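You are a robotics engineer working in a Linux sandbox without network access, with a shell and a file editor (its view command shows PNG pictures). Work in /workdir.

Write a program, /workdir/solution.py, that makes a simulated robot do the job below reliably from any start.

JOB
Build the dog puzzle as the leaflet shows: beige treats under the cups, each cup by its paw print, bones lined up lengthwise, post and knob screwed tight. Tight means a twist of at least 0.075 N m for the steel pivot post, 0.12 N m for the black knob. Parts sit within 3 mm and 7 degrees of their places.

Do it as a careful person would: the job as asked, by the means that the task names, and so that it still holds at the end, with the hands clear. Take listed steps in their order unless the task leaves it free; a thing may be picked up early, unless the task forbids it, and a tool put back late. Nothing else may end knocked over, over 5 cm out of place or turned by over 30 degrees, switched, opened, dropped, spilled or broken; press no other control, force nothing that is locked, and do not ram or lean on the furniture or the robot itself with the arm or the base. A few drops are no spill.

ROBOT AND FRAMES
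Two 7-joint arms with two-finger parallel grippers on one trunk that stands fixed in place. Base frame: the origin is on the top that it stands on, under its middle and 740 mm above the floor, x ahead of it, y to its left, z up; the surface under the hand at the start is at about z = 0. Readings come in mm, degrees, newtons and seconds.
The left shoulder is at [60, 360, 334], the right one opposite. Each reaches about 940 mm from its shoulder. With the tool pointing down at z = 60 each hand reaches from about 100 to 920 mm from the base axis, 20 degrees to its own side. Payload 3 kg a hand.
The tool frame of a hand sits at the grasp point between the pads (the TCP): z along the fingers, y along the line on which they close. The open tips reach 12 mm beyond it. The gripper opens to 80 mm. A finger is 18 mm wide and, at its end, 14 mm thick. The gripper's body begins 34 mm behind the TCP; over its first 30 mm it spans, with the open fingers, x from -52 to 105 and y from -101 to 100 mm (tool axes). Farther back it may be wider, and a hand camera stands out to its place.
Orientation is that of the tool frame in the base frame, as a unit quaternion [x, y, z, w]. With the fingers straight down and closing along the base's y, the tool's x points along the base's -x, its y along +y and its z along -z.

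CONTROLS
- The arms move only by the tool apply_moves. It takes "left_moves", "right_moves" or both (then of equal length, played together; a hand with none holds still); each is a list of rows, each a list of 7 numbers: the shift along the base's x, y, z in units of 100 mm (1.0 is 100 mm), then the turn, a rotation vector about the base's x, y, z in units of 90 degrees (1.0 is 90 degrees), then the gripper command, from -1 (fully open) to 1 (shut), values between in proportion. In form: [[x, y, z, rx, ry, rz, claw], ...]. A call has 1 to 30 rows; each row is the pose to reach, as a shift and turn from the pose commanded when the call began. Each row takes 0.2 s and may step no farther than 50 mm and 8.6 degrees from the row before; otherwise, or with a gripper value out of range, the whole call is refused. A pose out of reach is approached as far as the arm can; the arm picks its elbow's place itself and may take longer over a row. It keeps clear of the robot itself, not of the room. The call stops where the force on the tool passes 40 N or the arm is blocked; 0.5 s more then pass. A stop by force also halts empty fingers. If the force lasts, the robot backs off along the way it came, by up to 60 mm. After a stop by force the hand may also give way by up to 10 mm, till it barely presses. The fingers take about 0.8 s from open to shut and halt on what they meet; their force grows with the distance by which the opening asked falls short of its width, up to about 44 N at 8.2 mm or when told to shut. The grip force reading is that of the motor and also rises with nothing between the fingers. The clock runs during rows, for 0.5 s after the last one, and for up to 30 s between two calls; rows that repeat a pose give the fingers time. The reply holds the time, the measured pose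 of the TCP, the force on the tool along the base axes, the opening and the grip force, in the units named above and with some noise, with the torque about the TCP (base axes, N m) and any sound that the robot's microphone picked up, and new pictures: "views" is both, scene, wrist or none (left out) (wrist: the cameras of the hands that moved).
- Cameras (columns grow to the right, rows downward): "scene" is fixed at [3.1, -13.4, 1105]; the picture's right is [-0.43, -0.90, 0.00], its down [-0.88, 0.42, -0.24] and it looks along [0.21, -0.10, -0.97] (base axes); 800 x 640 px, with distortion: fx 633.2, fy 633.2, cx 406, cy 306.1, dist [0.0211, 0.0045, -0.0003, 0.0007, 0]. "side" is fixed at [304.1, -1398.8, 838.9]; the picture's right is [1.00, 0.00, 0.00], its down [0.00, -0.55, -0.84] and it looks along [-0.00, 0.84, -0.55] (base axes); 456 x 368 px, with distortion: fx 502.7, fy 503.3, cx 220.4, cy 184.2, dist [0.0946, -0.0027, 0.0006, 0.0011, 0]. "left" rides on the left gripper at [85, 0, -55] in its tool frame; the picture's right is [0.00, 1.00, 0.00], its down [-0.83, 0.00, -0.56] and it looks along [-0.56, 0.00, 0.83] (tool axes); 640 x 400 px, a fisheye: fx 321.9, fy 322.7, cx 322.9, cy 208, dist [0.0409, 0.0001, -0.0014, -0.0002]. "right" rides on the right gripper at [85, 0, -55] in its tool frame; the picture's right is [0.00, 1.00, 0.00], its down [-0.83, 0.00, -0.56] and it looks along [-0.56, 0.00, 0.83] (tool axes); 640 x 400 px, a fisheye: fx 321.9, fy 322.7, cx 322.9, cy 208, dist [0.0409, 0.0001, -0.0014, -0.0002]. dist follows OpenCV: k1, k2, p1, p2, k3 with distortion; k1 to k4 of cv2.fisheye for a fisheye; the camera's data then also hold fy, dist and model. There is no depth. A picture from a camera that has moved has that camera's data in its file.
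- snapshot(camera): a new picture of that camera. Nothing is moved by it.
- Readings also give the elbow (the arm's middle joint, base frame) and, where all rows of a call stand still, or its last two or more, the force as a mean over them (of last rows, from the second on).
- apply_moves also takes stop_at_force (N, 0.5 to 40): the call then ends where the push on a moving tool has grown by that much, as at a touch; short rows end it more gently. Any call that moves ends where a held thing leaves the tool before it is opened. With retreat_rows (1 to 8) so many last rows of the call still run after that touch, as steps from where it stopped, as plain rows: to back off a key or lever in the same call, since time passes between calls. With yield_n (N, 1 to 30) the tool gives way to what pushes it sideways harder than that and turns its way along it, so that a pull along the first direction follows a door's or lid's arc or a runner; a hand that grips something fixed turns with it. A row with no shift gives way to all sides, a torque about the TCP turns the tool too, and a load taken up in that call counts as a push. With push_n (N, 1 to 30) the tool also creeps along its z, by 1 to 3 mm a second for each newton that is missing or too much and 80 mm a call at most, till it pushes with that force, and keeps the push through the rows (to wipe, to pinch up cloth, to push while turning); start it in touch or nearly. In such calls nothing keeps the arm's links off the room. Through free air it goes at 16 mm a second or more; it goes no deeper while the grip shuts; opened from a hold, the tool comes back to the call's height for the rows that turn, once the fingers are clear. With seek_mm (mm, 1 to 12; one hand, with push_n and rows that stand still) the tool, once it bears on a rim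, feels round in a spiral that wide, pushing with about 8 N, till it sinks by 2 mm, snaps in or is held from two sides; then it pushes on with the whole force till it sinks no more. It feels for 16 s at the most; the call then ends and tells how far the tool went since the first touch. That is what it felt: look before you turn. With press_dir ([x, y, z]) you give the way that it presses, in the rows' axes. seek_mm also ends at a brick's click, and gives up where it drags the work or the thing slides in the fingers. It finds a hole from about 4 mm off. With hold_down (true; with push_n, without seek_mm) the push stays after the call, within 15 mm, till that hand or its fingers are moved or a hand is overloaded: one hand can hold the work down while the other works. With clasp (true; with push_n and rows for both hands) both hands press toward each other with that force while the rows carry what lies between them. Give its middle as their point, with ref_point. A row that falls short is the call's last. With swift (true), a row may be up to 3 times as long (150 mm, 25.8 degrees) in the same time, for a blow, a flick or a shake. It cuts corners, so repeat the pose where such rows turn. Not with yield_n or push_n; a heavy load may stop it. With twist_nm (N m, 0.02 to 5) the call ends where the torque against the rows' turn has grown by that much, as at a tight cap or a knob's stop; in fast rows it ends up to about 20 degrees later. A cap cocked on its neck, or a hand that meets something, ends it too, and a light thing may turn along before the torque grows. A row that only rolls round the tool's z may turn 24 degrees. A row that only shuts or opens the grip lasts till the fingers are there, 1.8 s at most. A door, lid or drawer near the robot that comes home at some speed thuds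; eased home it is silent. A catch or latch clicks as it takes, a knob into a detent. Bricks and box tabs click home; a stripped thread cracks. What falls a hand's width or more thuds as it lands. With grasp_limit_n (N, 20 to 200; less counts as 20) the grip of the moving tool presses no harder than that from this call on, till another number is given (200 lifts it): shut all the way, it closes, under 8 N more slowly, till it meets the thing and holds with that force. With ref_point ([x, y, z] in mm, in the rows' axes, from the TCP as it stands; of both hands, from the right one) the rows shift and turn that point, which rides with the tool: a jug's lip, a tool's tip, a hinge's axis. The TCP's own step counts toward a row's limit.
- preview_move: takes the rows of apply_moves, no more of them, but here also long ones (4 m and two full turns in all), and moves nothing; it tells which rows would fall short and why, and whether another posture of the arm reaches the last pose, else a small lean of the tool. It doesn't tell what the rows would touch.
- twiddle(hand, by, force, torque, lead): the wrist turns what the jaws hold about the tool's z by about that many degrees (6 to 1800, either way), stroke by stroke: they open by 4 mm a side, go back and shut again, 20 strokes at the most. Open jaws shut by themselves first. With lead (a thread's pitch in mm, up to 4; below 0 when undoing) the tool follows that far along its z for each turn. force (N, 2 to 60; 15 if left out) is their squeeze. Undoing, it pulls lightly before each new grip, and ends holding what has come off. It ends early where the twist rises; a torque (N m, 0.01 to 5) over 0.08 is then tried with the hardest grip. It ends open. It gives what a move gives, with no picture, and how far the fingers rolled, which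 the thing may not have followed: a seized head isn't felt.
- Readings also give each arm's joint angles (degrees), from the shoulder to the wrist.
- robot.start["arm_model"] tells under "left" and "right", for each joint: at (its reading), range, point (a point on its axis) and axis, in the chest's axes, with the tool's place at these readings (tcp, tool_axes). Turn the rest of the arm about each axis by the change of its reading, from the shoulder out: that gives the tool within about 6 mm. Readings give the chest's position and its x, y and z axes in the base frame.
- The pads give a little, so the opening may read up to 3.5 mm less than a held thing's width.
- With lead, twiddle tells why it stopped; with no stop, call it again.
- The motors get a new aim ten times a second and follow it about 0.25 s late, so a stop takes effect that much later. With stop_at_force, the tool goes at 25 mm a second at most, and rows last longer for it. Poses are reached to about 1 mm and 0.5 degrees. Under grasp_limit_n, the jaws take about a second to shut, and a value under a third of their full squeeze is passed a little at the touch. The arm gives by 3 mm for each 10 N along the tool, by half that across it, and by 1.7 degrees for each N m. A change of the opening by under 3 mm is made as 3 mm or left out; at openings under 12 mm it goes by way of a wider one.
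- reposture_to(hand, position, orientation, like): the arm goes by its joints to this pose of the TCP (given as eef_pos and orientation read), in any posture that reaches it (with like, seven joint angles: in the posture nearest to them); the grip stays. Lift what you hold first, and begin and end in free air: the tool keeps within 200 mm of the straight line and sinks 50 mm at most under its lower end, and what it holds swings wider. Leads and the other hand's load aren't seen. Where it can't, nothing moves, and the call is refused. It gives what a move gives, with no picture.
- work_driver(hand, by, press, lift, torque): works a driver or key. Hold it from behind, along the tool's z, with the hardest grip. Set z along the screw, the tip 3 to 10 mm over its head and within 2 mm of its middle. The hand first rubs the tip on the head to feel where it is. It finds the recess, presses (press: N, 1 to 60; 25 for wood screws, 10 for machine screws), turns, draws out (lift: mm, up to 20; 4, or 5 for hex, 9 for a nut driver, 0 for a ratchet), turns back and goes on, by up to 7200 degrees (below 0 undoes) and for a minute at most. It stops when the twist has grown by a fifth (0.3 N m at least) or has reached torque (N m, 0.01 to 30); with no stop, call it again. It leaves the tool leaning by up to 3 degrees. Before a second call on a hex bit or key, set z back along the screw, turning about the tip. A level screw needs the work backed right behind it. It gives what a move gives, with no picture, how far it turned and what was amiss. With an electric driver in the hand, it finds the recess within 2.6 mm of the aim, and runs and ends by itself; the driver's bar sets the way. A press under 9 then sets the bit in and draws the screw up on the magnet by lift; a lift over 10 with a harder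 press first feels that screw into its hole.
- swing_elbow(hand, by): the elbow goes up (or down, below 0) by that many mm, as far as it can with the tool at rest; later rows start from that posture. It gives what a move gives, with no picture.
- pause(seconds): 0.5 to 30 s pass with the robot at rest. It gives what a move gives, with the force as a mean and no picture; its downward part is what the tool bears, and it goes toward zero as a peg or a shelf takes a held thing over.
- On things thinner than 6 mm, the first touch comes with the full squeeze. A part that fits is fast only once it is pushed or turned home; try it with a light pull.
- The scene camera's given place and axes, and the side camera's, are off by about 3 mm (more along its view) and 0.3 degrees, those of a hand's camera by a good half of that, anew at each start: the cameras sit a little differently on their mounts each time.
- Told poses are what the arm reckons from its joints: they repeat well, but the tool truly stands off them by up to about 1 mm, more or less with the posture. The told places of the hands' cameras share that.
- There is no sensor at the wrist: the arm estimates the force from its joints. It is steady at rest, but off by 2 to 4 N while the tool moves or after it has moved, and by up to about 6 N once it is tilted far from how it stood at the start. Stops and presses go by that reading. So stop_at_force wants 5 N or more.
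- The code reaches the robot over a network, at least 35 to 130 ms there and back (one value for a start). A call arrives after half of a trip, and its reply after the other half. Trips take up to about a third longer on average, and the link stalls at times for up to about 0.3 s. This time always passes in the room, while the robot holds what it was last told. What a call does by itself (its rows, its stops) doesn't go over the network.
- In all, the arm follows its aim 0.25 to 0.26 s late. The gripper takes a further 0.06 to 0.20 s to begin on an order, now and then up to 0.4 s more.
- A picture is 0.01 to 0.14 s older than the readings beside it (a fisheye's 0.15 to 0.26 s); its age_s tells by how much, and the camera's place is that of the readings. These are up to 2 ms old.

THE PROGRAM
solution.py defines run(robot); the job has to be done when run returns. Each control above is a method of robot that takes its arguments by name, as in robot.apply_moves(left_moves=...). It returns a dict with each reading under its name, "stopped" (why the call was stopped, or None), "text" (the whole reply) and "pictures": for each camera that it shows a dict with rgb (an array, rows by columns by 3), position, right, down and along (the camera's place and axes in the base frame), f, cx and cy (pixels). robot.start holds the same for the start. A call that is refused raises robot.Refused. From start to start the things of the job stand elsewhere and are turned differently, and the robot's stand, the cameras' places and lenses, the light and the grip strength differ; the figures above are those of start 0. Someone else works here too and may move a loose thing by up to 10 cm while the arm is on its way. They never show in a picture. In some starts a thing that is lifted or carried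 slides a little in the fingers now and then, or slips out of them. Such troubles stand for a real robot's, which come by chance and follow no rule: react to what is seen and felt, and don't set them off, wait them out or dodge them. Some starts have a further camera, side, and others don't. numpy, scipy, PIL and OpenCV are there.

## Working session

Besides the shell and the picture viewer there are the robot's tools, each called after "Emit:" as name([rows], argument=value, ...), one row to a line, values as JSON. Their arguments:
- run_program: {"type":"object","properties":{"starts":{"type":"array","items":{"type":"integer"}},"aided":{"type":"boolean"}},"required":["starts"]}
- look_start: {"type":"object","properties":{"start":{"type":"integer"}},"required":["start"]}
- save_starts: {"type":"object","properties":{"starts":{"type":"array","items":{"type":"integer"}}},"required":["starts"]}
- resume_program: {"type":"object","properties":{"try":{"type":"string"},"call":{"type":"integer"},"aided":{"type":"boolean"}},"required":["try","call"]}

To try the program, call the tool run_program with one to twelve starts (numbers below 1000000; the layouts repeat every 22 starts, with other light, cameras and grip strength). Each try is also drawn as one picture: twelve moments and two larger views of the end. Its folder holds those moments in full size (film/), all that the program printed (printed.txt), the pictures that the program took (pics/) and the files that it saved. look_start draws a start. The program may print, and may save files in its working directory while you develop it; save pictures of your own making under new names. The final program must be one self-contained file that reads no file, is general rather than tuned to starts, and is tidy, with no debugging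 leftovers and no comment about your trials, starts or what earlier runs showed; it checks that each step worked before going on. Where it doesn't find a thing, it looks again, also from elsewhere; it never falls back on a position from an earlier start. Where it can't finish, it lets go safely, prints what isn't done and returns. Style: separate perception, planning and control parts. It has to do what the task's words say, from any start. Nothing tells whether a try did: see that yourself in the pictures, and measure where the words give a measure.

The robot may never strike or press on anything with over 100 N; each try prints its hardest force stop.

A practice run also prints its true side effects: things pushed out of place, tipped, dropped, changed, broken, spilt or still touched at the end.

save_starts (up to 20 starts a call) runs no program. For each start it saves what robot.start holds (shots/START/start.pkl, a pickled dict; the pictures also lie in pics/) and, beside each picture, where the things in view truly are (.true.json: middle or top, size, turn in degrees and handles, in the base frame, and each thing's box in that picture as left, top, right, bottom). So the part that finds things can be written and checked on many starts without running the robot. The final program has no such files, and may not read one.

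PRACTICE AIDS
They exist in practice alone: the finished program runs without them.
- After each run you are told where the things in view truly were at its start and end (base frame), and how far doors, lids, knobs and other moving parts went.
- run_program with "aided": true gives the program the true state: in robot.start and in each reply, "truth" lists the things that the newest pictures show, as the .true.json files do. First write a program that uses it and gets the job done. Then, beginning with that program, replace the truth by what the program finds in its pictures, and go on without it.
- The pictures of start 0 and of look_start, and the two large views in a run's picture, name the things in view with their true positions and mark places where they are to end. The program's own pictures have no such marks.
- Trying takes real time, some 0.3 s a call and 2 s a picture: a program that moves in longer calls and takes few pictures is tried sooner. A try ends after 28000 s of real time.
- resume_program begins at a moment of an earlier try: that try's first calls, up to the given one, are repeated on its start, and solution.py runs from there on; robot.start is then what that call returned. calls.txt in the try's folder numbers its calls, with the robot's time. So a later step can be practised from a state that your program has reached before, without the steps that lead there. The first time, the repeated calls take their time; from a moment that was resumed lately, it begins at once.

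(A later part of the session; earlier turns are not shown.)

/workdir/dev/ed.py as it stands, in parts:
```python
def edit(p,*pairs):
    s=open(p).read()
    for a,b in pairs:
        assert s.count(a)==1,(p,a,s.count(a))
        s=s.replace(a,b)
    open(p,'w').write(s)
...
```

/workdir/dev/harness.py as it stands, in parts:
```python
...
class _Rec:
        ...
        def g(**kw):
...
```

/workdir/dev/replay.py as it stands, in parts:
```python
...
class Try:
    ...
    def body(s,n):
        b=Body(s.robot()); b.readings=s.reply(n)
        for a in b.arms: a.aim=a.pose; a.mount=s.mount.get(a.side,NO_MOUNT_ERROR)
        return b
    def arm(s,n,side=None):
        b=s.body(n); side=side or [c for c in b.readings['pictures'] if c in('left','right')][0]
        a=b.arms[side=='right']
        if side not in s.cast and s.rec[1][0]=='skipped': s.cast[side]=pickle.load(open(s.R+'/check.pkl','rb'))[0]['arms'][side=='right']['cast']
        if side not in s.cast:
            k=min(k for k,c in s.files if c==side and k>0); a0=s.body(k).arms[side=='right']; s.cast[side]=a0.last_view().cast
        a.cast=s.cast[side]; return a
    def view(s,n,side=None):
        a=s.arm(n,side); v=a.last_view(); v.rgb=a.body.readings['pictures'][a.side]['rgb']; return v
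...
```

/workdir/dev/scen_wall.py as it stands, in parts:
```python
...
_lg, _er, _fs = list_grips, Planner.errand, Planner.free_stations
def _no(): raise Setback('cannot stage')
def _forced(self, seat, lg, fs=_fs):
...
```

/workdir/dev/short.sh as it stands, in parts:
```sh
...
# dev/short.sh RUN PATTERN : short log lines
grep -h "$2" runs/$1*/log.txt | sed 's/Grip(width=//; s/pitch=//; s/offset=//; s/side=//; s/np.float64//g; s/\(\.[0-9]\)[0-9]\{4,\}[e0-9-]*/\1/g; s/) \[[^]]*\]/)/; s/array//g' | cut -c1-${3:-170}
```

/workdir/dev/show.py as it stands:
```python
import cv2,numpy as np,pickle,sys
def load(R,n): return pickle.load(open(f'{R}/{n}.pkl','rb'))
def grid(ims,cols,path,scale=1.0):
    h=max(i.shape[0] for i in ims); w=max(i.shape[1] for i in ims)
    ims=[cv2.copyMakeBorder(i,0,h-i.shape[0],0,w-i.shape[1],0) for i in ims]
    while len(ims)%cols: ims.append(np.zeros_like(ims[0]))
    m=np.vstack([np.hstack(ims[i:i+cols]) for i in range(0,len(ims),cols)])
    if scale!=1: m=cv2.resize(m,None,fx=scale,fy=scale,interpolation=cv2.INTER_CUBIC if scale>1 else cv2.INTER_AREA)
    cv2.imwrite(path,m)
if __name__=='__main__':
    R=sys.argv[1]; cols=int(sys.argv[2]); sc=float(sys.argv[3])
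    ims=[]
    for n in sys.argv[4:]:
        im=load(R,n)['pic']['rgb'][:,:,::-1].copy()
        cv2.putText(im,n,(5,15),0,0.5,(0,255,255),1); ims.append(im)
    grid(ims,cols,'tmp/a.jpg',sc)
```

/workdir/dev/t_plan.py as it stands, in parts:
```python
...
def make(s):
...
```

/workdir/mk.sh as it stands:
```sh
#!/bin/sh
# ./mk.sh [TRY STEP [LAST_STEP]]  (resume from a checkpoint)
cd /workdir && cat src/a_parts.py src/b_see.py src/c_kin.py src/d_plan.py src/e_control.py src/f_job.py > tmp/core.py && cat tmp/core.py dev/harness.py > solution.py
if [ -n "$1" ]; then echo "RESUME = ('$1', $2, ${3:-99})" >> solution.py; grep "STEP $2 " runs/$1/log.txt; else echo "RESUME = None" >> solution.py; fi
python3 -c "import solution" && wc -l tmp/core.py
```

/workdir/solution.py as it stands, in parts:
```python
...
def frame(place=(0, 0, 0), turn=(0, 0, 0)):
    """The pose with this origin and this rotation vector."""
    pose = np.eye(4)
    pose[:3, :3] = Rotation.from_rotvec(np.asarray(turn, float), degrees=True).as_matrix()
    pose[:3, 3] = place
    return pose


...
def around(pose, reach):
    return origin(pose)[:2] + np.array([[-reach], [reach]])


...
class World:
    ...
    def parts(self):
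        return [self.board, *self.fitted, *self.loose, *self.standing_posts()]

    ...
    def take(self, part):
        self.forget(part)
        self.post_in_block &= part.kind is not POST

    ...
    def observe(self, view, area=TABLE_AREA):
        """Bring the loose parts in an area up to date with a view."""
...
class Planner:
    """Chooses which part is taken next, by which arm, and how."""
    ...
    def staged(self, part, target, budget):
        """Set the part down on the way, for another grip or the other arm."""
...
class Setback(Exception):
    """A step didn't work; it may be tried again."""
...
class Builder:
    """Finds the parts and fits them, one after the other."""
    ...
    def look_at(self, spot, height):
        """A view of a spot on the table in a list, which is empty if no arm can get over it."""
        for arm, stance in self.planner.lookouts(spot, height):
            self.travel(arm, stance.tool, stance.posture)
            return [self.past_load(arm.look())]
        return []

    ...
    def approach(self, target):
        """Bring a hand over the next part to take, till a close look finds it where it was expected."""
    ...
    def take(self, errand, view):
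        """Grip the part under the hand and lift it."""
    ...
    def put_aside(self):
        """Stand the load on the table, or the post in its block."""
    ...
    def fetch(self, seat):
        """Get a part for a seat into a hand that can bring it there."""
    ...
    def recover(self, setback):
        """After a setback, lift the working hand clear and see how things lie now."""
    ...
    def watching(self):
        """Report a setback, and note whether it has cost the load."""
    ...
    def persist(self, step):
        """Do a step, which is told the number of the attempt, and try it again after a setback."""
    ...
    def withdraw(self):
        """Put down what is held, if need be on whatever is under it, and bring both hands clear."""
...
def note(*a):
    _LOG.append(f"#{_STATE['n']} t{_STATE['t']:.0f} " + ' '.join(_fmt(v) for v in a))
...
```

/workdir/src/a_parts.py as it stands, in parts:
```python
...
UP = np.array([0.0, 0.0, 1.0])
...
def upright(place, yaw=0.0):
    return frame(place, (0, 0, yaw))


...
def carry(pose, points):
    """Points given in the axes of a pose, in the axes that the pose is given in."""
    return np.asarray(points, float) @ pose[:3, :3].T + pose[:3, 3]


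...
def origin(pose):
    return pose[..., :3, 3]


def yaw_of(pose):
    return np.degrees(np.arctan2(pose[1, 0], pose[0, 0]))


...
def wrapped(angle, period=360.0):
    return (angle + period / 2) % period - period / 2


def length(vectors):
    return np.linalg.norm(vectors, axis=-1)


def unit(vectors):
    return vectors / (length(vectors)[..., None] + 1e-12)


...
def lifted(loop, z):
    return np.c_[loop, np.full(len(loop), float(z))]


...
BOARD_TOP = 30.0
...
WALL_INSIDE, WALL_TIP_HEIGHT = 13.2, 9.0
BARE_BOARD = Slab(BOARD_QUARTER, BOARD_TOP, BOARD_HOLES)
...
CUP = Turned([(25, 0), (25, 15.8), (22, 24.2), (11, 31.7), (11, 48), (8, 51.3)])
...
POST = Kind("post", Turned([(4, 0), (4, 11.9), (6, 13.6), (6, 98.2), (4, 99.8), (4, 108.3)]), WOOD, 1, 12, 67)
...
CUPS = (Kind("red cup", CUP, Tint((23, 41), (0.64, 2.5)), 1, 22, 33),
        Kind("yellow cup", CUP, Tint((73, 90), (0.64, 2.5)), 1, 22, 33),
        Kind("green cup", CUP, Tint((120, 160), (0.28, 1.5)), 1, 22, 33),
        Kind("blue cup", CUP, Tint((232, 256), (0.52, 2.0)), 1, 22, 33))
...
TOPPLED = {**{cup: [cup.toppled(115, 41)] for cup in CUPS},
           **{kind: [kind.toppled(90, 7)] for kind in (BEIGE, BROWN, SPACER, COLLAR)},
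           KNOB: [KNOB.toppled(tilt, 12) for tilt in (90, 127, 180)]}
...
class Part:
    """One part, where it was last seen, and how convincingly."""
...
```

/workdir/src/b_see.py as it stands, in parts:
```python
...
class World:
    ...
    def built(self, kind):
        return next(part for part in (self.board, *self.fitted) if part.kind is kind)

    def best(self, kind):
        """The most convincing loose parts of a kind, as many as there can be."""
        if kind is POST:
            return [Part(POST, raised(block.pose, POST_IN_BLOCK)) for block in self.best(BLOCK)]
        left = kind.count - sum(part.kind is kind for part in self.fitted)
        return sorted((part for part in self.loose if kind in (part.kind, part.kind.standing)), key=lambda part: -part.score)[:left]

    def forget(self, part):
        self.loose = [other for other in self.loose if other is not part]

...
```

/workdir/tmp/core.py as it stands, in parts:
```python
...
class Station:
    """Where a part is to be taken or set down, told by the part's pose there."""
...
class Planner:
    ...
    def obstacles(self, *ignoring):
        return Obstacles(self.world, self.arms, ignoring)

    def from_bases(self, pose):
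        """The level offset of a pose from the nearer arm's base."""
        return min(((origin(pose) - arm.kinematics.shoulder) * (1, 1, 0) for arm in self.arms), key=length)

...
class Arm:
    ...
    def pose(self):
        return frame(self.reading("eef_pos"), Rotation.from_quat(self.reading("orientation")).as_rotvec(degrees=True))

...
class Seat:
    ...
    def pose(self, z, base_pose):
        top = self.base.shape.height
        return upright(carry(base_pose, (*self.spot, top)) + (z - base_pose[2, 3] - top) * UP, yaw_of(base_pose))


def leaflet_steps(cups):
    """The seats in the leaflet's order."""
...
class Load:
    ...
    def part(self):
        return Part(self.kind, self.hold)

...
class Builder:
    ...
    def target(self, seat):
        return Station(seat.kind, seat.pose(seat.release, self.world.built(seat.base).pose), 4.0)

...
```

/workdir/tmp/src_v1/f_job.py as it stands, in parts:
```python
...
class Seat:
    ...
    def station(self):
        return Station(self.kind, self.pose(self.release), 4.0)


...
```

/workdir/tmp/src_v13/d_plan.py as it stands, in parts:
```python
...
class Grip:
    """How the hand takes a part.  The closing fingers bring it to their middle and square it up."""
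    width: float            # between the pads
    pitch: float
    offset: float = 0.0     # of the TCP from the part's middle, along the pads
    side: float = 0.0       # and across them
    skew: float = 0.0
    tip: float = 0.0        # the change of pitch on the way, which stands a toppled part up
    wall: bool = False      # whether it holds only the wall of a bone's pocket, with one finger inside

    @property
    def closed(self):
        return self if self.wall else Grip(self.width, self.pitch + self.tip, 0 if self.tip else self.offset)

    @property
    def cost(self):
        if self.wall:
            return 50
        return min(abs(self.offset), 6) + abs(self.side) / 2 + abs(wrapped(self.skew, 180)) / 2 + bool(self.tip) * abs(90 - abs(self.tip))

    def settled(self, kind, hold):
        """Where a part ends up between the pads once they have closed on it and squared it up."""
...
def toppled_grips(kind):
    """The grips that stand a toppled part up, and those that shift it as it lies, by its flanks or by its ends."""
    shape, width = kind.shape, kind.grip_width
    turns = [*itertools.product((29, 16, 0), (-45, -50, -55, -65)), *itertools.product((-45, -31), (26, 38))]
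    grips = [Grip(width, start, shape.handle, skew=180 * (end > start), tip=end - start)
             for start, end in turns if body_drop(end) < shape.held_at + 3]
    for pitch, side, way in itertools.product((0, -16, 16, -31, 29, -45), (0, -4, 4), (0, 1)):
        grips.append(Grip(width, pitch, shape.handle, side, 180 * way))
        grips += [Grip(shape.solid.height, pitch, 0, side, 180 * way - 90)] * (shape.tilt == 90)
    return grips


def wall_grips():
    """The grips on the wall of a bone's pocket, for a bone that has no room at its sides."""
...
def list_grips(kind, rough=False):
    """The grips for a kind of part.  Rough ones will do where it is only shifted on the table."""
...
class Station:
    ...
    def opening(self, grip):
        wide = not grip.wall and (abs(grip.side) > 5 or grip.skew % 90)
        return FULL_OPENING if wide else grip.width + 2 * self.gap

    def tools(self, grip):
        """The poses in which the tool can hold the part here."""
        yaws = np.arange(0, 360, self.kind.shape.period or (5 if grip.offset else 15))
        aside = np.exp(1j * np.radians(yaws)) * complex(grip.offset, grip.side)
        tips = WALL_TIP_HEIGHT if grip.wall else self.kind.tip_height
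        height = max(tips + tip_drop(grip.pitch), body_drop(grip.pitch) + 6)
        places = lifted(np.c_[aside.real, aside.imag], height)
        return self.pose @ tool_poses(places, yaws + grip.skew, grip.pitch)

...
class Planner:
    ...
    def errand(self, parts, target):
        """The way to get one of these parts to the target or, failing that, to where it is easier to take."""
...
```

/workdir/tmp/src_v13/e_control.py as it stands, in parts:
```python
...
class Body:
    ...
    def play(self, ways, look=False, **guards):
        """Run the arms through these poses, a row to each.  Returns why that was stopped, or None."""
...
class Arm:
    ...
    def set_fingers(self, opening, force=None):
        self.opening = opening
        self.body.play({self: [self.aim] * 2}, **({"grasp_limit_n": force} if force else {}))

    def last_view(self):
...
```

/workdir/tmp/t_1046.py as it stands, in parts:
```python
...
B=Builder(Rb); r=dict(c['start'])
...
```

```bash
cd /workdir; cp -r src tmp/src_v14; cat > tmp/e20.py <<'E'
import sys; sys.path.insert(0,'dev')
from ed import edit
edit('src/d_plan.py',
('''    tip: float = 0.0        # the change of pitch on the way, which stands a toppled part up
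''','''    tip: float = 0.0        # the change of pitch on the way, which stands a toppled part up
    higher: float = 0.0     # than the finger tips usually are on this part
'''),
('''        return self if self.wall else Grip(self.width, self.pitch + self.tip, 0 if self.tip else self.offset)
''','''        return self if self.wall else Grip(self.width, self.pitch + self.tip, 0 if self.tip else self.offset, higher=self.higher)
'''),
('''        if self.wall:
            return 50
        return min(abs(self.offset), 6) + abs(self.side) / 2 + abs(wrapped(self.skew, 180)) / 2 + bool(self.tip) * abs(90 - abs(self.tip))
''','''        if self.wall:
            return 50
        askew = abs(self.side) + abs(wrapped(self.skew, 180)) + self.higher
        return min(abs(self.offset), 6) + askew / 2 + bool(self.tip) * abs(90 - abs(self.tip))
'''),
('''    """The grips that stand a toppled part up, and those that shift it as it lies, by its flanks or by its ends."""
''','''    """The grips that stand a toppled part up, and those that shift it as it lies: by its flanks, its ends or a cup's rim."""
'''),
('''        grips += [Grip(shape.solid.height, pitch, 0, side, 180 * way - 90)] * (shape.tilt == 90)
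''','''        grips += [Grip(shape.solid.height, pitch, 0, side, 180 * way - 90)] * (shape.tilt == 90)
        for along, tips in ((8, 14), (2, BOARD_TOP + 2)) if shape.solid is CUP else ():
            rim = carry(shape.inner, along * UP)[0]
            grips.append(Grip(2 * CUP.radius, pitch, rim, side, 180 * way, higher=tips - kind.tip_height))
'''),
('''        tips = WALL_TIP_HEIGHT if grip.wall else self.kind.tip_height
''','''        tips = WALL_TIP_HEIGHT if grip.wall else self.kind.tip_height + grip.higher
'''))
E
python3 tmp/e20.py; ./mk.sh; cat >> tmp/t_1046.py <<'E'
  seat=leaflet_steps(B.cups)[6]; import time; t0=time.time()
  e=B.planner.errand([part],B.target(seat)); print(e.transfer.grip,e.transfer.cost,e.transfer.arm.side,origin(e.station.pose),yaw_of(e.station.pose),time.time()-t0)
E
python3 tmp/t_1046.py | tail -42 | cut -c1-200 | sed 's/np.float64//'
```

```text
2182 tmp/core.py
Grip(width=(50.00000000000001), pitch=-16, offset=np.float64(12.404077216400928), side=4, skew=180, tip=0.0, higher=12.0, wall=False) 3.0 [12.6] [[7], [1]]
Grip(width=(50.00000000000001), pitch=-16, offset=np.float64(17.84192393862083), side=4, skew=180, tip=0.0, higher=30.0, wall=False) 4.7 [22.8] [[], [0]]
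Grip(width=22, pitch=16, offset=(-17.504079755808526), side=0, skew=180, tip=0.0, higher=0.0, wall=False) -5.8 [8.3] [[], []]
Grip(width=(50.00000000000001), pitch=16, offset=np.float64(12.404077216400928), side=0, skew=180, tip=0.0, higher=12.0, wall=False) 7.0 [33.6] [[0], [0]]
Grip(width=(50.00000000000001), pitch=16, offset=np.float64(17.84192393862083), side=0, skew=180, tip=0.0, higher=30.0, wall=False) 7.5 [46.7] [[0], [0]]
Grip(width=22, pitch=16, offset=(-17.504079755808526), side=-4, skew=180, tip=0.0, higher=0.0, wall=False) -5.8 [8.2] [[], []]
Grip(width=(50.00000000000001), pitch=16, offset=np.float64(12.404077216400928), side=-4, skew=180, tip=0.0, higher=12.0, wall=False) 3.0 [33.6] [[0], [0]]
Grip(width=(50.00000000000001), pitch=16, offset=np.float64(17.84192393862083), side=-4, skew=180, tip=0.0, higher=30.0, wall=False) 4.0 [46.7] [[0], [0]]
Grip(width=22, pitch=16, offset=(-17.504079755808526), side=4, skew=180, tip=0.0, higher=0.0, wall=False) -5.8 [8.6] [[], []]
Grip(width=(50.00000000000001), pitch=16, offset=np.float64(12.404077216400928), side=4, skew=180, tip=0.0, higher=12.0, wall=False) 3.0 [33.6] [[0], [0]]
Grip(width=(50.00000000000001), pitch=16, offset=np.float64(17.84192393862083), side=4, skew=180, tip=0.0, higher=30.0, wall=False) 4.0 [46.7] [[0], [1]]
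Grip(width=22, pitch=-31, offset=(-17.504079755808526), side=0, skew=0, tip=0.0, higher=0.0, wall=False) -7.5 [5.6] [[], []]
Grip(width=(50.00000000000001), pitch=-31, offset=np.float64(12.404077216400928), side=0, skew=0, tip=0.0, higher=12.0, wall=False) 18.1 [34.5] [[0], []]
Grip(width=(50.00000000000001), pitch=-31, offset=np.float64(17.84192393862083), side=0, skew=0, tip=0.0, higher=30.0, wall=False) 36.4 [45.7] [[0], []]
Grip(width=(50.00000000000001), pitch=-31, offset=np.float64(17.84192393862083), side=0, skew=180, tip=0.0, higher=30.0, wall=False) 7.7 [8.4] [[], [6]]
Grip(width=22, pitch=-31, offset=(-17.504079755808526), side=-4, skew=0, tip=0.0, higher=0.0, wall=False) -7.5 [5.5] [[], []]
Grip(width=(50.00000000000001), pitch=-31, offset=np.float64(12.404077216400928), side=-4, skew=0, tip=0.0, higher=12.0, wall=False) 18.1 [34.5] [[0], []]
Grip(width=(50.00000000000001), pitch=-31, offset=np.float64(17.84192393862083), side=-4, skew=0, tip=0.0, higher=30.0, wall=False) 36.4 [43.8] [[0], []]
Grip(width=(50.00000000000001), pitch=-31, offset=np.float64(17.84192393862083), side=-4, skew=180, tip=0.0, higher=30.0, wall=False) 4.4 [8.4] [[], [6]]
Grip(width=22, pitch=-31, offset=(-17.504079755808526), side=4, skew=0, tip=0.0, higher=0.0, wall=False) -7.5 [5.8] [[], []]
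Grip(width=(50.00000000000001), pitch=-31, offset=np.float64(12.404077216400928), side=4, skew=0, tip=0.0, higher=12.0, wall=False) 18.1 [34.7] [[0], []]
Grip(width=(50.00000000000001), pitch=-31, offset=np.float64(17.84192393862083), side=4, skew=0, tip=0.0, higher=30.0, wall=False) 36.4 [47.9] [[0], []]
Grip(width=(50.00000000000001), pitch=-31, offset=np.float64(17.84192393862083), side=4, skew=180, tip=0.0, higher=30.0, wall=False) 4.4 [8.4] [[], [6]]
Grip(width=22, pitch=29, offset=(-17.504079755808526), side=0, skew=180, tip=0.0, higher=0.0, wall=False) -5.3 [5.] [[], []]
Grip(width=(50.00000000000001), pitch=29, offset=np.float64(12.404077216400928), side=0, skew=180, tip=0.0, higher=12.0, wall=False) 7.0 [15.6] [[0], []]
Grip(width=(50.00000000000001), pitch=29, offset=np.float64(17.84192393862083), side=0, skew=180, tip=0.0, higher=30.0, wall=False) 7.2 [24.9] [[0], []]
Grip(width=22, pitch=29, offset=(-17.504079755808526), side=-4, skew=180, tip=0.0, higher=0.0, wall=False) -5.3 [4.8] [[], []]
Grip(width=(50.00000000000001), pitch=29, offset=np.float64(12.404077216400928), side=-4, skew=180, tip=0.0, higher=12.0, wall=False) 3.0 [15.6] [[0], []]
Grip(width=(50.00000000000001), pitch=29, offset=np.float64(17.84192393862083), side=-4, skew=180, tip=0.0, higher=30.0, wall=False) 3.4 [24.9] [[0], []]
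Grip(width=22, pitch=29, offset=(-17.504079755808526), side=4, skew=180, tip=0.0, higher=0.0, wall=False) -5.3 [5.2] [[], []]
Grip(width=(50.00000000000001), pitch=29, offset=np.float64(12.404077216400928), side=4, skew=180, tip=0.0, higher=12.0, wall=False) 3.0 [15.6] [[0], []]
Grip(width=(50.00000000000001), pitch=29, offset=np.float64(17.84192393862083), side=4, skew=180, tip=0.0, higher=30.0, wall=False) 3.4 [24.9] [[0], []]
Grip(width=22, pitch=-45, offset=(-17.504079755808526), side=0, skew=0, tip=0.0, higher=0.0, wall=False) -7.3 [3.9] [[], []]
Grip(width=(50.00000000000001), pitch=-45, offset=np.float64(12.404077216400928), side=0, skew=0, tip=0.0, higher=12.0, wall=False) 22.3 [24.2] [[5], []]
Grip(width=(50.00000000000001), pitch=-45, offset=np.float64(17.84192393862083), side=0, skew=0, tip=0.0, higher=30.0, wall=False) 38.9 [23.9] [[4], []]
Grip(width=22, pitch=-45, offset=(-17.504079755808526), side=-4, skew=0, tip=0.0, higher=0.0, wall=False) -7.3 [3.7] [[], []]
Grip(width=(50.00000000000001), pitch=-45, offset=np.float64(12.404077216400928), side=-4, skew=0, tip=0.0, higher=12.0, wall=False) 22.3 [20.2] [[7], []]
Grip(width=(50.00000000000001), pitch=-45, offset=np.float64(17.84192393862083), side=-4, skew=0, tip=0.0, higher=30.0, wall=False) 38.9 [19.9] [[6], []]
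Grip(width=22, pitch=-45, offset=(-17.504079755808526), side=4, skew=0, tip=0.0, higher=0.0, wall=False) -7.3 [4.1] [[], []]
Grip(width=(50.00000000000001), pitch=-45, offset=np.float64(12.404077216400928), side=4, skew=0, tip=0.0, higher=12.0, wall=False) 22.3 [26.7] [[3], []]
Grip(width=(50.00000000000001), pitch=-45, offset=np.float64(17.84192393862083), side=4, skew=0, tip=0.0, higher=30.0, wall=False) 38.9 [27.9] [[2], []]
Grip(width=(50.00000000000001), pitch=0, offset=np.float64(12.404077216400928), side=0, skew=180, tip=0.0, higher=12.0, wall=False) 16.730375520171933 right [ 370.   -109.67    0.  ] 89.9999
```

```bash
cd /workdir; cat > dev/t_drop2.py <<'E'
"""Offline: can a toppled part still be taken where it has come to lie near the board? usage: steps samples"""
import sys; sys.path.insert(0,'dev')
import os; os.environ['OMP_NUM_THREADS']=os.environ['OPENBLAS_NUM_THREADS']='1'
from t_plan import *
import multiprocessing as mp
cv2.setNumThreads(1)
STEPS=eval(sys.argv[1]); N=int(sys.argv[2])
def one(s):
    rng=np.random.default_rng(s); B=make(s); W=B.world; out=[]
    for i,seat in enumerate(leaflet_steps((CUPS[0],CUPS[3],CUPS[1],CUPS[2]))):
        k=seat.kind; home=(W.best(k) or [None])[0]
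        if home: W.forget(home)
        for _ in range(N if i in STEPS and home else 0):
            lying=TOPPLED[k][rng.integers(len(TOPPLED[k]))]
            for tr in range(99):
                rim=carry(W.board.pose,lifted(BARE_BOARD.outline,0)); j=np.argmin(length(rim-origin(home.pose)))+rng.integers(-15,16); j%=len(rim)
                t=unit(rim[(j+1)%len(rim)]-rim[j-1]); n=np.cross(t,UP); rel=rng.choice([0,90,180,270,*rng.uniform(0,360,6)]); yaw=np.degrees(np.arctan2(t[1],t[0]))+rel
                gap=rng.choice([0.5,rng.uniform(0,20)])
                o=carry(upright((0,0,0),yaw),lifted(lying.shape.outline,0)); part=Part(lying,upright(rim[j]+n*(-(o@n).min()+gap),yaw))
                low=B.planner.obstacles(W.board).points; low=low[low[:,2]<14]
                if length(low[:,:2]-origin(part.pose)[:2]).min()>lying.shape.radius and length(B.planner.from_bases(part.pose))>200: break
            W.loose.append(part); tg=Station(k,seat.pose(seat.release,W.built(seat.base).pose),4.0); t0=time.time()
            try: e=B.planner.errand([part],tg); g=e.transfer.grip; res='right' if g.tip else 'high' if g.higher>20 else 'rim' if g.higher else 'shift'; c=e.transfer.cost
            except Setback: res='FAIL'; c=0; g=None
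            out.append((s,k.name,lying.shape.tilt,origin(part.pose)[:2].round(),round(rel),round(gap),res,round(c),round(time.time()-t0))); W.forget(part)
        W.post_in_block&=k is not POST
        W.fitted.append(Part(k,seat.pose(seat.rest,W.built(seat.base).pose)))
    return out
if __name__=='__main__':
    with mp.Pool(2) as P: res=sum(P.map(one,range(0,22,2),1),[])
    for k in sorted({r[1] for r in res}):
        R=[r for r in res if r[1]==k]; print(k,len(R),*[(w,sum(r[6]==w for r in R)) for w in('right','shift','rim','high','FAIL')],'awkward',sum(r[7]>100 for r in R),'s',max(r[8] for r in R))
    for r in res:
        if r[6]=='FAIL': print(*r)
E
time timeout 570 python3 dev/t_drop2.py "(6,)" 5
```

```text
yellow cup 55 ('right', 17) ('shift', 0) ('rim', 11) ('high', 24) ('FAIL', 3) awkward 0 s 4
0 yellow cup 115 [ 427. -101.] 12 0 FAIL 0 1
10 yellow cup 115 [412. 133.] 180 0 FAIL 0 1
20 yellow cup 115 [323. 167.] 0 0 FAIL 0 1
real	1m16.021s
user	2m25.793s
sys	0m2.060s
```

```bash
cd /workdir; time timeout 570 python3 dev/t_drop2.py "(3,9,12,17,18)" 3
```

```text
beige treat 33 ('right', 2) ('shift', 17) ('rim', 0) ('high', 0) ('FAIL', 14) awkward 0 s 3
brown treat 33 ('right', 3) ('shift', 13) ('rim', 0) ('high', 0) ('FAIL', 17) awkward 0 s 2
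collar 24 ('right', 2) ('shift', 13) ('rim', 0) ('high', 0) ('FAIL', 9) awkward 0 s 3
knob 30 ('right', 14) ('shift', 6) ('rim', 0) ('high', 0) ('FAIL', 10) awkward 0 s 13
spacer 33 ('right', 3) ('shift', 17) ('rim', 0) ('high', 0) ('FAIL', 13) awkward 0 s 2
0 beige treat 90 [342. -49.] 12 0 FAIL 0 1
0 spacer 90 [ 414. -366.] 108 0 FAIL 0 1
0 brown treat 90 [308. -54.] 262 0 FAIL 0 1
0 collar 90 [ 221. -193.] 45 0 FAIL 0 1
0 collar 90 [ 229. -227.] 90 0 FAIL 0 1
0 collar 90 [ 222. -199.] 340 0 FAIL 0 1
0 knob 127 [ 362. -414.] 352 10 FAIL 0 0
0 knob 127 [ 301. -405.] 352 0 FAIL 0 0
2 beige treat 90 [ 176. -120.] 125 6 FAIL 0 1
2 spacer 90 [ 378. -225.] 214 0 FAIL 0 1
2 spacer 90 [ 373. -177.] 249 0 FAIL 0 1
2 brown treat 90 [337. -71.] 323 0 FAIL 0 1
2 brown treat 90 [ 367. -143.] 270 0 FAIL 0 1
2 brown treat 90 [347. -61.] 223 10 FAIL 0 1
2 knob 90 [ 382. -368.] 203 1 FAIL 0 1
4 beige treat 90 [267. 356.] 48 0 FAIL 0 1
4 spacer 90 [357. 274.] 142 0 FAIL 0 1
4 brown treat 90 [321. 356.] 23 0 FAIL 0 1
4 brown treat 90 [354. 268.] 215 0 FAIL 0 1
4 collar 90 [350. 173.] 296 0 FAIL 0 1
4 knob 127 [373.  57.] 41 15 FAIL 0 0
6 beige treat 90 [280. -45.] 133 7 FAIL 0 1
6 spacer 90 [ 369. -144.] 312 0 FAIL 0 1
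6 brown treat 90 [247. -52.] 54 5 FAIL 0 1
6 brown treat 90 [301. -47.] 143 0 FAIL 0 1
6 collar 90 [ 377. -205.] 56 0 FAIL 0 1
6 collar 90 [ 390. -223.] 31 8 FAIL 0 1
6 knob 127 [ 387. -238.] 0 0 FAIL 0 1
8 beige treat 90 [272. -51.] 270 0 FAIL 0 1
8 beige treat 90 [ 349. -129.] 70 0 FAIL 0 1
8 beige treat 90 [342. -55.] 233 0 FAIL 0 1
8 spacer 90 [ 349. -197.] 90 0 FAIL 0 1
8 brown treat 90 [266. -50.] 254 0 FAIL 0 1
8 collar 90 [272. -46.] 57 0 FAIL 0 1
10 beige treat 90 [244. 163.] 248 0 FAIL 0 1
10 beige treat 90 [319. 162.] 90 3 FAIL 0 1
10 beige treat 90 [201. 126.] 307 10 FAIL 0 1
10 spacer 90 [208. 142.] 53 0 FAIL 0 1
10 brown treat 90 [366. 162.] 286 0 FAIL 0 1
10 brown treat 90 [398. 112.] 69 0 FAIL 0 1
12 beige treat 90 [325. 366.] 162 0 FAIL 0 1
12 spacer 90 [216. 163.] 90 0 FAIL 0 1
12 spacer 90 [208.  88.] 298 2 FAIL 0 1
12 brown treat 90 [353. 360.] 270 0 FAIL 0 1
12 brown treat 90 [339. 366.] 36 0 FAIL 0 1
12 brown treat 90 [305. 360.] 90 0 FAIL 0 1
12 knob 127 [312.  10.] 3 0 FAIL 0 0
12 knob 90 [388.  13.] 314 0 FAIL 0 1
14 beige treat 90 [271. -50.] 265 5 FAIL 0 1
14 brown treat 90 [409. -88.] 52 0 FAIL 0 1
14 collar 90 [ 416. -292.] 103 0 FAIL 0 1
14 collar 90 [ 420. -278.] 204 0 FAIL 0 1
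14 knob 90 [ 426. -285.] 10 0 FAIL 0 1
14 knob 127 [ 351. -400.] 180 0 FAIL 0 0
16 beige treat 90 [314. -45.] 90 3 FAIL 0 1
16 brown treat 90 [303. -37.] 51 2 FAIL 0 1
18 beige treat 90 [338. 249.] 44 0 FAIL 0 1
18 spacer 90 [396.   2.] 198 0 FAIL 0 1
18 spacer 90 [352. 159.] 270 0 FAIL 0 1
18 spacer 90 [387.   7.] 81 0 FAIL 0 1
20 spacer 90 [426. 111.] 320 0 FAIL 0 1
20 brown treat 90 [370. 159.] 140 7 FAIL 0 1
20 knob 127 [ 400. -200.] 180 2 FAIL 0 0
real	2m49.768s
user	5m32.263s
sys	0m2.291s
```

```bash
cd /workdir; for f in $(grep -l SLIP runs/*/log.txt); do awk -v f=$f '/ STEP /{s=$4" "$5" "$6} /SLIP/{print substr(f,6,length(f)-13), s, $4,$6,$7,$8}' $f; done | column -t | cut -c1-110
```

```text
bash: column: command not found
```

```bash
cd /workdir; for f in $(grep -l SLIP runs/*/log.txt); do awk -v f=$f '/ STEP /{s=$4" "$5" "$6} /SLIP/{print substr(f,6,length(f)-13), s, substr($4,1,4),$6,$7,$8}' $f; done | cut -c1-110; grep -c "left the tool\|slipped\|no longer" runs/*/log.txt | grep -v ":0" | wc -l; grep -h TILTED runs/*/log.txt | cut -d' ' -f4- | sort | uniq | head -50
```

```text
030_start116 18 knob  appl [518.8 -262.6 91.6]
030_start117 18 knob  appl [438.5 -314.6 45.8]
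030_start117 18 knob  appl [437.9 -314.6 46.5]
030_start128 7 green cup repo [540.6 253.9 129.1]
031_start131 5 blue cup appl [276.5 199.0 120.3]
031_start138 18 knob  repo [519.0 -262.4 90.9]
031_start143 7 green cup repo [534.8 187.0 119.7]
031_start143 7 green cup repo [575.0 168.8 122.9]
033_start131 10 orange bone appl [296.1 40.8 57.5]
034_start138 18 knob  repo [519.3 -261.9 90.8]
038_start187 10 orange bone appl [237.2 -440.2 49.9]
038_start190 10 orange bone appl [444.6 78.6 52.8]
038_start197 4 red cup appl [361.7 225.7 121.2]
038_start197 7 green cup appl [554.4 147.5 120.5]
043_start197 16 white bone repo [429.7 -360.7 142.5]
044_start196 5 blue cup appl [347.7 353.0 119.6]
045_start276 3 beige treat repo [470.4 282.5 122.4]
045_start276 10 orange bone appl [158.3 -69.8 55.3]
046_start310 9 spacer  appl [497.7 -247.1 52.5]
046_start314 13 teal bone repo [228.9 -506.7 105.2]
046_start318 10 orange bone appl [192.7 -226.7 92.2]
051_start331 6 yellow cup repo [226.8 -301.1 156.0]
051_start334 4 red cup appl [317.8 570.6 121.4]
051_start336 17 collar  appl [541.6 -154.4 45.1]
051_start342 3 beige treat appl [472.1 282.1 78.0]
051_start342 9 spacer  appl [165.0 169.4 89.8]
051_start342 13 teal bone appl [288.1 -91.2 49.3]
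051_start346 4 red cup repo [357.0 133.0 133.1]
051_start349 16 white bone appl [445.1 -570.0 47.9]
051_start350 5 blue cup appl [349.0 352.1 120.1]
051_start350 6 yellow cup appl [458.4 148.3 120.3]
053_start342 3 beige treat appl [472.2 282.7 77.4]
054_start1001 10 orange bone appl [189.3 -471.3 49.4]
054_start1004 5 blue cup appl [163.0 113.2 74.6]
054_start1008 4 red cup appl [378.9 490.1 78.2]
054_start1008 16 white bone appl [424.1 -190.5 90.4]
054_start1008 18 knob  repo [369.6 42.9 171.5]
055_start1008 18 knob  repo [397.8 21.2 157.2]
056_start1008 18 knob  repo [363.7 44.6 175.7]
059_start1013 10 orange bone appl [102.4 -550.2 94.3]
059_start1017 10 orange bone appl [209.0 -458.1 97.3]
059_start1021 13 teal bone appl [320.8 -113.9 95.0]
066_start1026 5 blue cup appl [161.4 114.7 75.2]
066_start1029 4 red cup repo [340.3 195.2 141.2]
067_start1037 7 green cup repo [444.8 180.0 136.4]
067_start1046 6 yellow cup repo [417.0 184.4 130.6]
37
beige dog treat [395.0 46.0 13.0] 74 176.00
beige dog treat [395.0 46.0 21.0] 74 176.00
beige dog treat [402.0 -12.0 42.0] 90 -7.00
beige dog treat [403.0 -11.0 12.0] 90 0.00
beige dog treat [404.0 -11.0 21.0] 90 0.00
beige dog treat [444.0 -10.0 22.0] 90 0.00
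beige dog treat [445.0 -10.0 12.0] 90 0.00
beige dog treat [445.0 -10.0 43.0] 90 0.00
beige dog treat [446.0 -11.0 13.0] 40 -84.00
beige dog treat [446.0 -11.0 21.0] 40 -84.00
beige dog treat [446.0 15.0 14.0] 74 120.00
beige dog treat [446.0 15.0 23.0] 74 120.00
beige dog treat [447.0 18.0 43.0] 90 120.00
blue hiding cup [344.0 347.0 30.0] 13 153.00
blue hiding cup [386.0 410.0 21.0] 118 142.00
blue hiding cup [387.0 411.0 49.0] 114 140.00
blue hiding cup [466.0 23.0 34.0] 33 -20.00
blue hiding cup [466.0 23.0 42.0] 33 -20.00
green hiding cup [342.0 33.0 43.0] 33 -166.00
green hiding cup [343.0 32.0 34.0] 33 -166.00
green hiding cup [387.0 -333.0 54.0] 58 150.00
green hiding cup [388.0 -333.0 55.0] 58 150.00
green hiding cup [576.0 294.0 19.0] 115 11.00
green hiding cup [653.0 129.0 19.0] 115 -113.00
green hiding cup [654.0 129.0 49.0] 114 -117.00
green hiding cup [655.0 129.0 19.0] 115 -113.00
orange treat bone [156.0 -492.0 63.0] 23 130.00
orange treat bone [449.0 72.0 66.0] 19 135.00
red hiding cup [136.0 -258.0 52.0] 20 -60.00
red hiding cup [168.0 517.0 34.0] 21 -106.00
red hiding cup [175.0 474.0 49.0] 20 -107.00
red hiding cup [176.0 474.0 38.0] 20 -107.00
red hiding cup [342.0 58.0 49.0] 114 47.00
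red hiding cup [342.0 63.0 19.0] 115 56.00
red hiding cup [347.0 39.0 41.0] 31 53.00
red hiding cup [348.0 40.0 34.0] 32 53.00
red hiding cup [358.0 154.0 22.0] 104 -89.00
red hiding cup [363.0 77.0 19.0] 115 43.00
red hiding cup [462.0 25.0 49.0] 114 37.00
red hiding cup [462.0 28.0 19.0] 115 37.00
red hiding cup [463.0 22.0 24.0] 95 23.00
red hiding cup [464.0 15.0 34.0] 33 61.00
red hiding cup [465.0 15.0 42.0] 33 61.00
red hiding cup [466.0 18.0 38.0] 74 3.00
red hiding cup [466.0 19.0 30.0] 74 3.00
white cover bone [455.0 -398.0 26.0] 90 0.00
yellow hiding cup [184.0 369.0 38.0] 20 -126.00
yellow hiding cup [184.0 369.0 48.0] 20 -126.00
yellow hiding cup [185.0 369.0 38.0] 20 -126.00
yellow hiding cup [185.0 369.0 39.0] 20 -126.00
```

```bash
cd /workdir; cat > tmp/q.py <<'E'
import sys; sys.path.insert(0,'dev')
from replay import *
T=Try('067_start1045')
for n in range(193,207):
    nm,kw,r=T.rec[n]
    if 'left_eef_pos' in r: print(n,nm,{k:(v if not k.endswith('moves') else (len(v),np.round(v[-1],2).tolist())) for k,v in kw.items() if k not in('like','orientation','views')},r['left_eef_pos'],r['left_wrist_force'],r['left_torque'],r['left_gripper_width'],(r['stopped'] or '')[:50])
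ims=[T.view(n).rgb[:,:,::-1] for n in (194,201,206)]
grid(ims,3,'tmp/v.png',0.8)
E
python3 tmp/q.py
```

```text
194 apply_moves {'left_moves': (17, [-0.01, 0.02, -0.75, 0.0, -0.0, 0.0, 0.25]), 'stop_at_force': 9} [222.0, -423.5, 24.2] [-1.4, -2.2, 0.4] [0.46, -0.02, -0.1] 30.2 
195 apply_moves {'left_moves': (2, [0.0, 0.0, 0.0, 0.0, 0.0, 0.0, 1.0]), 'grasp_limit_n': 200.0} [222.0, -423.6, 24.6] [-0.3, -1.0, 1.2] [0.11, 0.02, -0.08] 12.9 
196 apply_moves {'left_moves': (3, [0.0, 0.0, 0.3, 0.0, 0.0, 0.0, 1.0])} [221.9, -422.9, 54.1] [-0.6, 0.2, -1.6] [0.01, 0.1, -0.12] 12.9 
197 apply_moves {'left_moves': (4, [0.0, 0.0, 0.45, 0.0, 0.0, 0.0, 1.0])} [221.7, -423.4, 99.3] [-2.3, -0.2, 0.4] [0.08, -0.17, -0.01] 12.9 
198 reposture_to {'hand': 'left', 'position': [221.85261924821657, -423.2839010175304, 149.94019885064603]} [221.3, -422.7, 149.4] [-1.6, -1.8, 1.2] [0.19, -0.08, -0.1] 12.9 
199 reposture_to {'hand': 'left', 'position': [549.1, 139.05481993190992, 148.92135028261592]} [549.6, 139.5, 148.9] [-1.3, -2.3, -1.2] [0.42, -0.1, 0.16] 12.9 
200 reposture_to {'hand': 'left', 'position': [549.1, 139.05481993190986, 98.92135028261583]} [549.2, 139.0, 99.0] [-1.0, 1.1, -0.4] [-0.02, 0.05, 0.11] 12.9 
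201 apply_moves {'left_moves': (3, [0.0, 0.0, 0.0, 0.0, 0.0, 0.0, 1.0])} [549.1, 139.1, 99.1] [-1.0, 1.0, -0.3] [-0.02, 0.06, 0.11] 12.9 
202 apply_moves {'left_moves': (14, [0.01, -0.02, -0.65, 0.0, 0.0, 0.0, 1.0]), 'stop_at_force': 9} [549.9, 137.7, 33.3] [-0.4, 1.1, -0.4] [-0.13, 0.11, 0.06] 12.9 
203 apply_moves {'left_moves': (5, [0.0, 0.0, -0.11, 0.0, 0.0, 0.0, 1.0]), 'stop_at_force': 6.0} [549.6, 137.4, 24.8] [-1.2, 0.7, 1.3] [-0.24, -0.08, 0.05] 12.9 stopped in row 5 (left hand): the force on the too
204 apply_moves {'left_moves': (2, [0.0, 0.0, 0.0, 0.0, 0.0, 0.0, 0.4])} [549.2, 137.5, 25.0] [-0.4, -1.2, 1.4] [0.24, -0.1, -0.14] 14.0 stopped in row 1 (left hand): the force on the too
205 apply_moves {'left_moves': (3, [0.0, 0.0, 0.3, 0.0, 0.0, 0.0, 0.4])} [549.4, 137.6, 54.8] [-1.1, -0.3, -1.3] [0.0, 0.24, 0.04] 24.1 
206 apply_moves {'left_moves': (4, [0.0, 0.0, 0.45, 0.0, 0.0, 0.0, 0.4])} [549.6, 137.3, 100.2] [-0.1, 0.5, -0.8] [0.07, 0.28, 0.05] 24.1 
```

View /workdir/tmp/v.png

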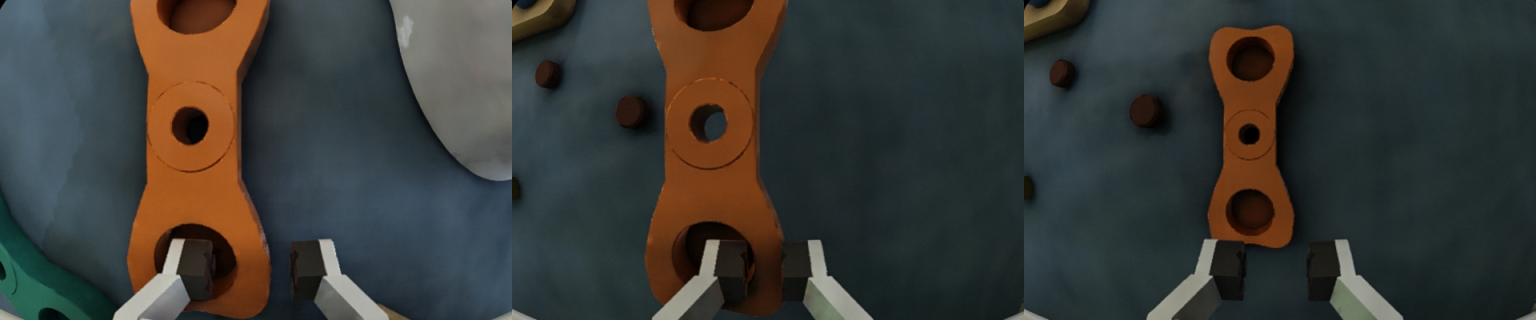

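```bash
cd /workdir; cat > tmp/e21.py <<'E'
import sys; sys.path.insert(0,'dev')
from ed import edit
edit('src/d_plan.py',
('''        askew = abs(self.side) + abs(wrapped(self.skew, 180)) + self.higher
''','''        askew = abs(self.side) + abs(wrapped(self.skew, 90)) + abs(wrapped(self.skew, 180)) / 9 + self.higher
'''),
('''    """The grips that stand a toppled part up, and those that shift it as it lies: by its flanks, its ends or a cup's rim."""
''','''    """The grips that stand a toppled part up, and those that shift it as it lies: by its flanks, a cup's rim, or any way across."""
'''),
('''        grips += [Grip(shape.solid.height, pitch, 0, side, 180 * way - 90)] * (shape.tilt == 90)
''',''),
('''            grips.append(Grip(2 * CUP.radius, pitch, rim, side, 180 * way, higher=tips - kind.tip_height))
''','''            grips.append(Grip(2 * CUP.radius, pitch, rim, side, 180 * way, higher=tips - kind.tip_height))
    for skew, along, pitch in itertools.product(np.arange(0, 360, 22.5), (0, -5, 5), (0, -20, 20)) if shape.solid is not CUP else ():
        turn = upright((0, 0, 0), skew)
        across = shape.outline @ turn[:2, 1]
        grips.append(Grip(np.ptp(across), pitch, *carry(turn, (along, across.min() + np.ptp(across) / 2, 0))[:2], skew))
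'''),
('''        wide = not grip.wall and (abs(grip.side) > 5 or grip.skew % 90)
''','''        wide = not grip.wall and not self.kind.standing and (grip.side or grip.skew)
'''))
edit('src/e_control.py',
('''        self.opening = opening
        self.body.play({self: [self.aim] * 2}, **({"grasp_limit_n": force} if force else {}))
''','''        """Open or shut the fingers.  A jolt halts them on their way, so they are told once more after one."""
        self.opening = opening
        for _ in range(2):
            if not self.body.play({self: [self.aim] * 2}, **({"grasp_limit_n": force} if force else {})):
                return
'''))
E
python3 tmp/e21.py; ./mk.sh; python3 - <<'E'
import solution as s
for k in (s.COLLAR,s.KNOB,s.SPACER,s.BEIGE,s.POST): print(k.name,{(round(g.side,1),g.skew) for g in s.list_grips(k,True)})
E
time timeout 560 python3 dev/t_drop2.py "(9,12,17,18)" 3
```

```text
2188 tmp/core.py
collar {(np.float64(24.5), 0.0), (np.float64(-24.5), 0.0), (0.0, 0.0)}
knob {(np.float64(19.9), 0.0), (np.float64(-19.9), 0.0), (0.0, 0.0)}
spacer {(np.float64(-20.5), 0.0), (np.float64(20.5), 0.0), (0.0, 0.0)}
beige treat {(np.float64(24.1), 0.0), (np.float64(-24.1), 0.0), (0.0, 0.0)}
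post {(0.0, 0.0)}
brown treat 33 ('right', 4) ('shift', 27) ('rim', 0) ('high', 0) ('FAIL', 2) awkward 2 s 10
collar 24 ('right', 1) ('shift', 18) ('rim', 0) ('high', 0) ('FAIL', 5) awkward 0 s 3
knob 30 ('right', 10) ('shift', 16) ('rim', 0) ('high', 0) ('FAIL', 4) awkward 0 s 99
spacer 33 ('right', 2) ('shift', 27) ('rim', 0) ('high', 0) ('FAIL', 4) awkward 1 s 3
0 spacer 90 [ 418. -264.] 12 0 FAIL 0 2
0 spacer 90 [ 431. -378.] 152 12 FAIL 0 2
0 collar 90 [ 224. -152.] 108 0 FAIL 0 2
0 knob 180 [ 418. -278.] 270 0 FAIL 0 99
2 collar 90 [ 367. -157.] 270 0 FAIL 0 2
6 knob 90 [ 396. -291.] 281 0 FAIL 0 2
8 spacer 90 [343. -82.] 270 0 FAIL 0 1
8 brown treat 90 [ 345. -115.] 90 0 FAIL 0 2
8 collar 90 [279. -49.] 254 0 FAIL 0 2
10 collar 90 [397. 112.] 286 0 FAIL 0 2
14 collar 90 [ 420. -292.] 52 0 FAIL 0 2
14 knob 127 [ 317. -402.] 0 0 FAIL 0 2
16 brown treat 90 [307. -45.] 90 1 FAIL 0 2
18 knob 90 [400. -18.] 289 0 FAIL 0 2
20 spacer 90 [350. 157.] 0 0 FAIL 0 2
real	5m45.934s
user	10m51.444s
sys	0m2.369s
```

```bash
cd /workdir; cat > tmp/e22.py <<'E'
import sys; sys.path.insert(0,'dev')
from ed import edit
edit('src/d_plan.py',
('''    for skew, along, pitch in itertools.product(np.arange(0, 360, 22.5), (0, -5, 5), (0, -20, 20)) if shape.solid is not CUP else ():
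''','''    skews = np.arange(0, shape.period, 22.5) if shape.solid is not CUP else ()
    for skew, along, pitch in itertools.product(skews, (0, -6.5, 6.5), (0, -20, 20)):
'''))
E
python3 tmp/e22.py; ./mk.sh; time timeout 560 python3 dev/t_drop2.py "(9,12,17,18)" 3
```

```text
2189 tmp/core.py
brown treat 33 ('right', 4) ('shift', 29) ('rim', 0) ('high', 0) ('FAIL', 0) awkward 2 s 12
collar 24 ('right', 1) ('shift', 19) ('rim', 0) ('high', 0) ('FAIL', 4) awkward 0 s 3
knob 30 ('right', 10) ('shift', 17) ('rim', 0) ('high', 0) ('FAIL', 3) awkward 0 s 23
spacer 33 ('right', 2) ('shift', 28) ('rim', 0) ('high', 0) ('FAIL', 3) awkward 1 s 3
0 spacer 90 [ 418. -264.] 12 0 FAIL 0 2
0 spacer 90 [ 431. -378.] 152 12 FAIL 0 2
0 collar 90 [ 224. -152.] 108 0 FAIL 0 3
0 knob 180 [ 418. -278.] 270 0 FAIL 0 23
8 collar 90 [279. -49.] 254 0 FAIL 0 2
10 collar 90 [397. 112.] 286 0 FAIL 0 2
14 collar 90 [ 420. -292.] 52 0 FAIL 0 3
14 knob 127 [ 317. -402.] 0 0 FAIL 0 2
18 knob 90 [400. -18.] 289 0 FAIL 0 2
20 spacer 90 [350. 157.] 0 0 FAIL 0 1
real	3m34.433s
user	6m44.121s
sys	0m2.348s
```

```bash
cd /workdir; cat > dev/scen_topple2.py <<'E'

# dev scenario: topple parts on purpose, shift them with chosen grips, then fetch them normally
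_lg, _er = list_grips, Planner.errand
def _no(): raise Setback('cannot stage')
def _forced(self, seat, choose):
    global list_grips
    list_grips = lambda kind, rough=False: choose(kind) if rough else _lg(kind)
    Planner.errand = lambda s, parts, target: s.staged(parts[0], target, np.inf) or _no()
    try:
        errand, view = self.approach(self.target(seat)); self.take(errand, view)
    finally:
        list_grips = _lg; Planner.errand = _er
    spot = origin(self.load.aside.pose)[:2]
    self.put_aside()
    for v in self.look_at(spot, 200):
        self.world.observe(v, around(frame((*spot, 0)), 200))
        note('now', [(round(float(p.kind.shape.height)), origin(p.pose).round().tolist(), round(yaw_of(p.pose)), round(float(p.score), 2)) for p in self.world.best(seat.kind)])
def _build(self):
    self.persist(self.survey)
    seats = leaflet_steps(self.cups)
    for k, tests in PLAN:
        seat = seats[k]; note('SCEN', seat.kind.name)
        with self.watching():
            _forced(self, seat, _lg)
            self.world.strays.add(seat.kind)
            _forced(self, seat, lambda kind: [Grip(kind.grip_width, 29, tip=-94 if kind in CUPS else -74), Grip(kind.grip_width, -45, tip=74)])
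        for test in tests:
            note('SCEN test', test)
            with self.watching():
                if not self.world.best(seat.kind)[0].kind.standing: raise Setback('not toppled')
                _forced(self, seat, lambda kind: [g for g in _lg(kind, True) if not g.tip and eval(test, globals(), dict(g=g))])
                continue
            with self.watching(): self.recover(self.setback)
        with self.watching():
            self.persist(lambda attempt: self.fetch(seat))
            self.persist(lambda attempt: self.put_aside())
    self.withdraw()
Builder.build = _build
_off = 'length(np.array([g.offset, g.side])) > 6'
PLAN = [(4, ['g.higher == 12', 'g.higher > 20', 'g.higher > 20 and g.side']),
        (9, ['g.skew % 180 == 45 and ' + _off, 'g.skew % 180 == 22.5 and ' + _off, 'g.skew % 180 == 67.5 and ' + _off, 'g.skew % 180 == 90 and ' + _off]),
        (18, ['g.skew % 180 == 45 and ' + _off, 'g.skew % 180 == 112.5 and ' + _off])]
E
./mk.sh; cat dev/scen_topple2.py >> solution.py; python3 -c "import solution"
```

```text
2189 tmp/core.py
```

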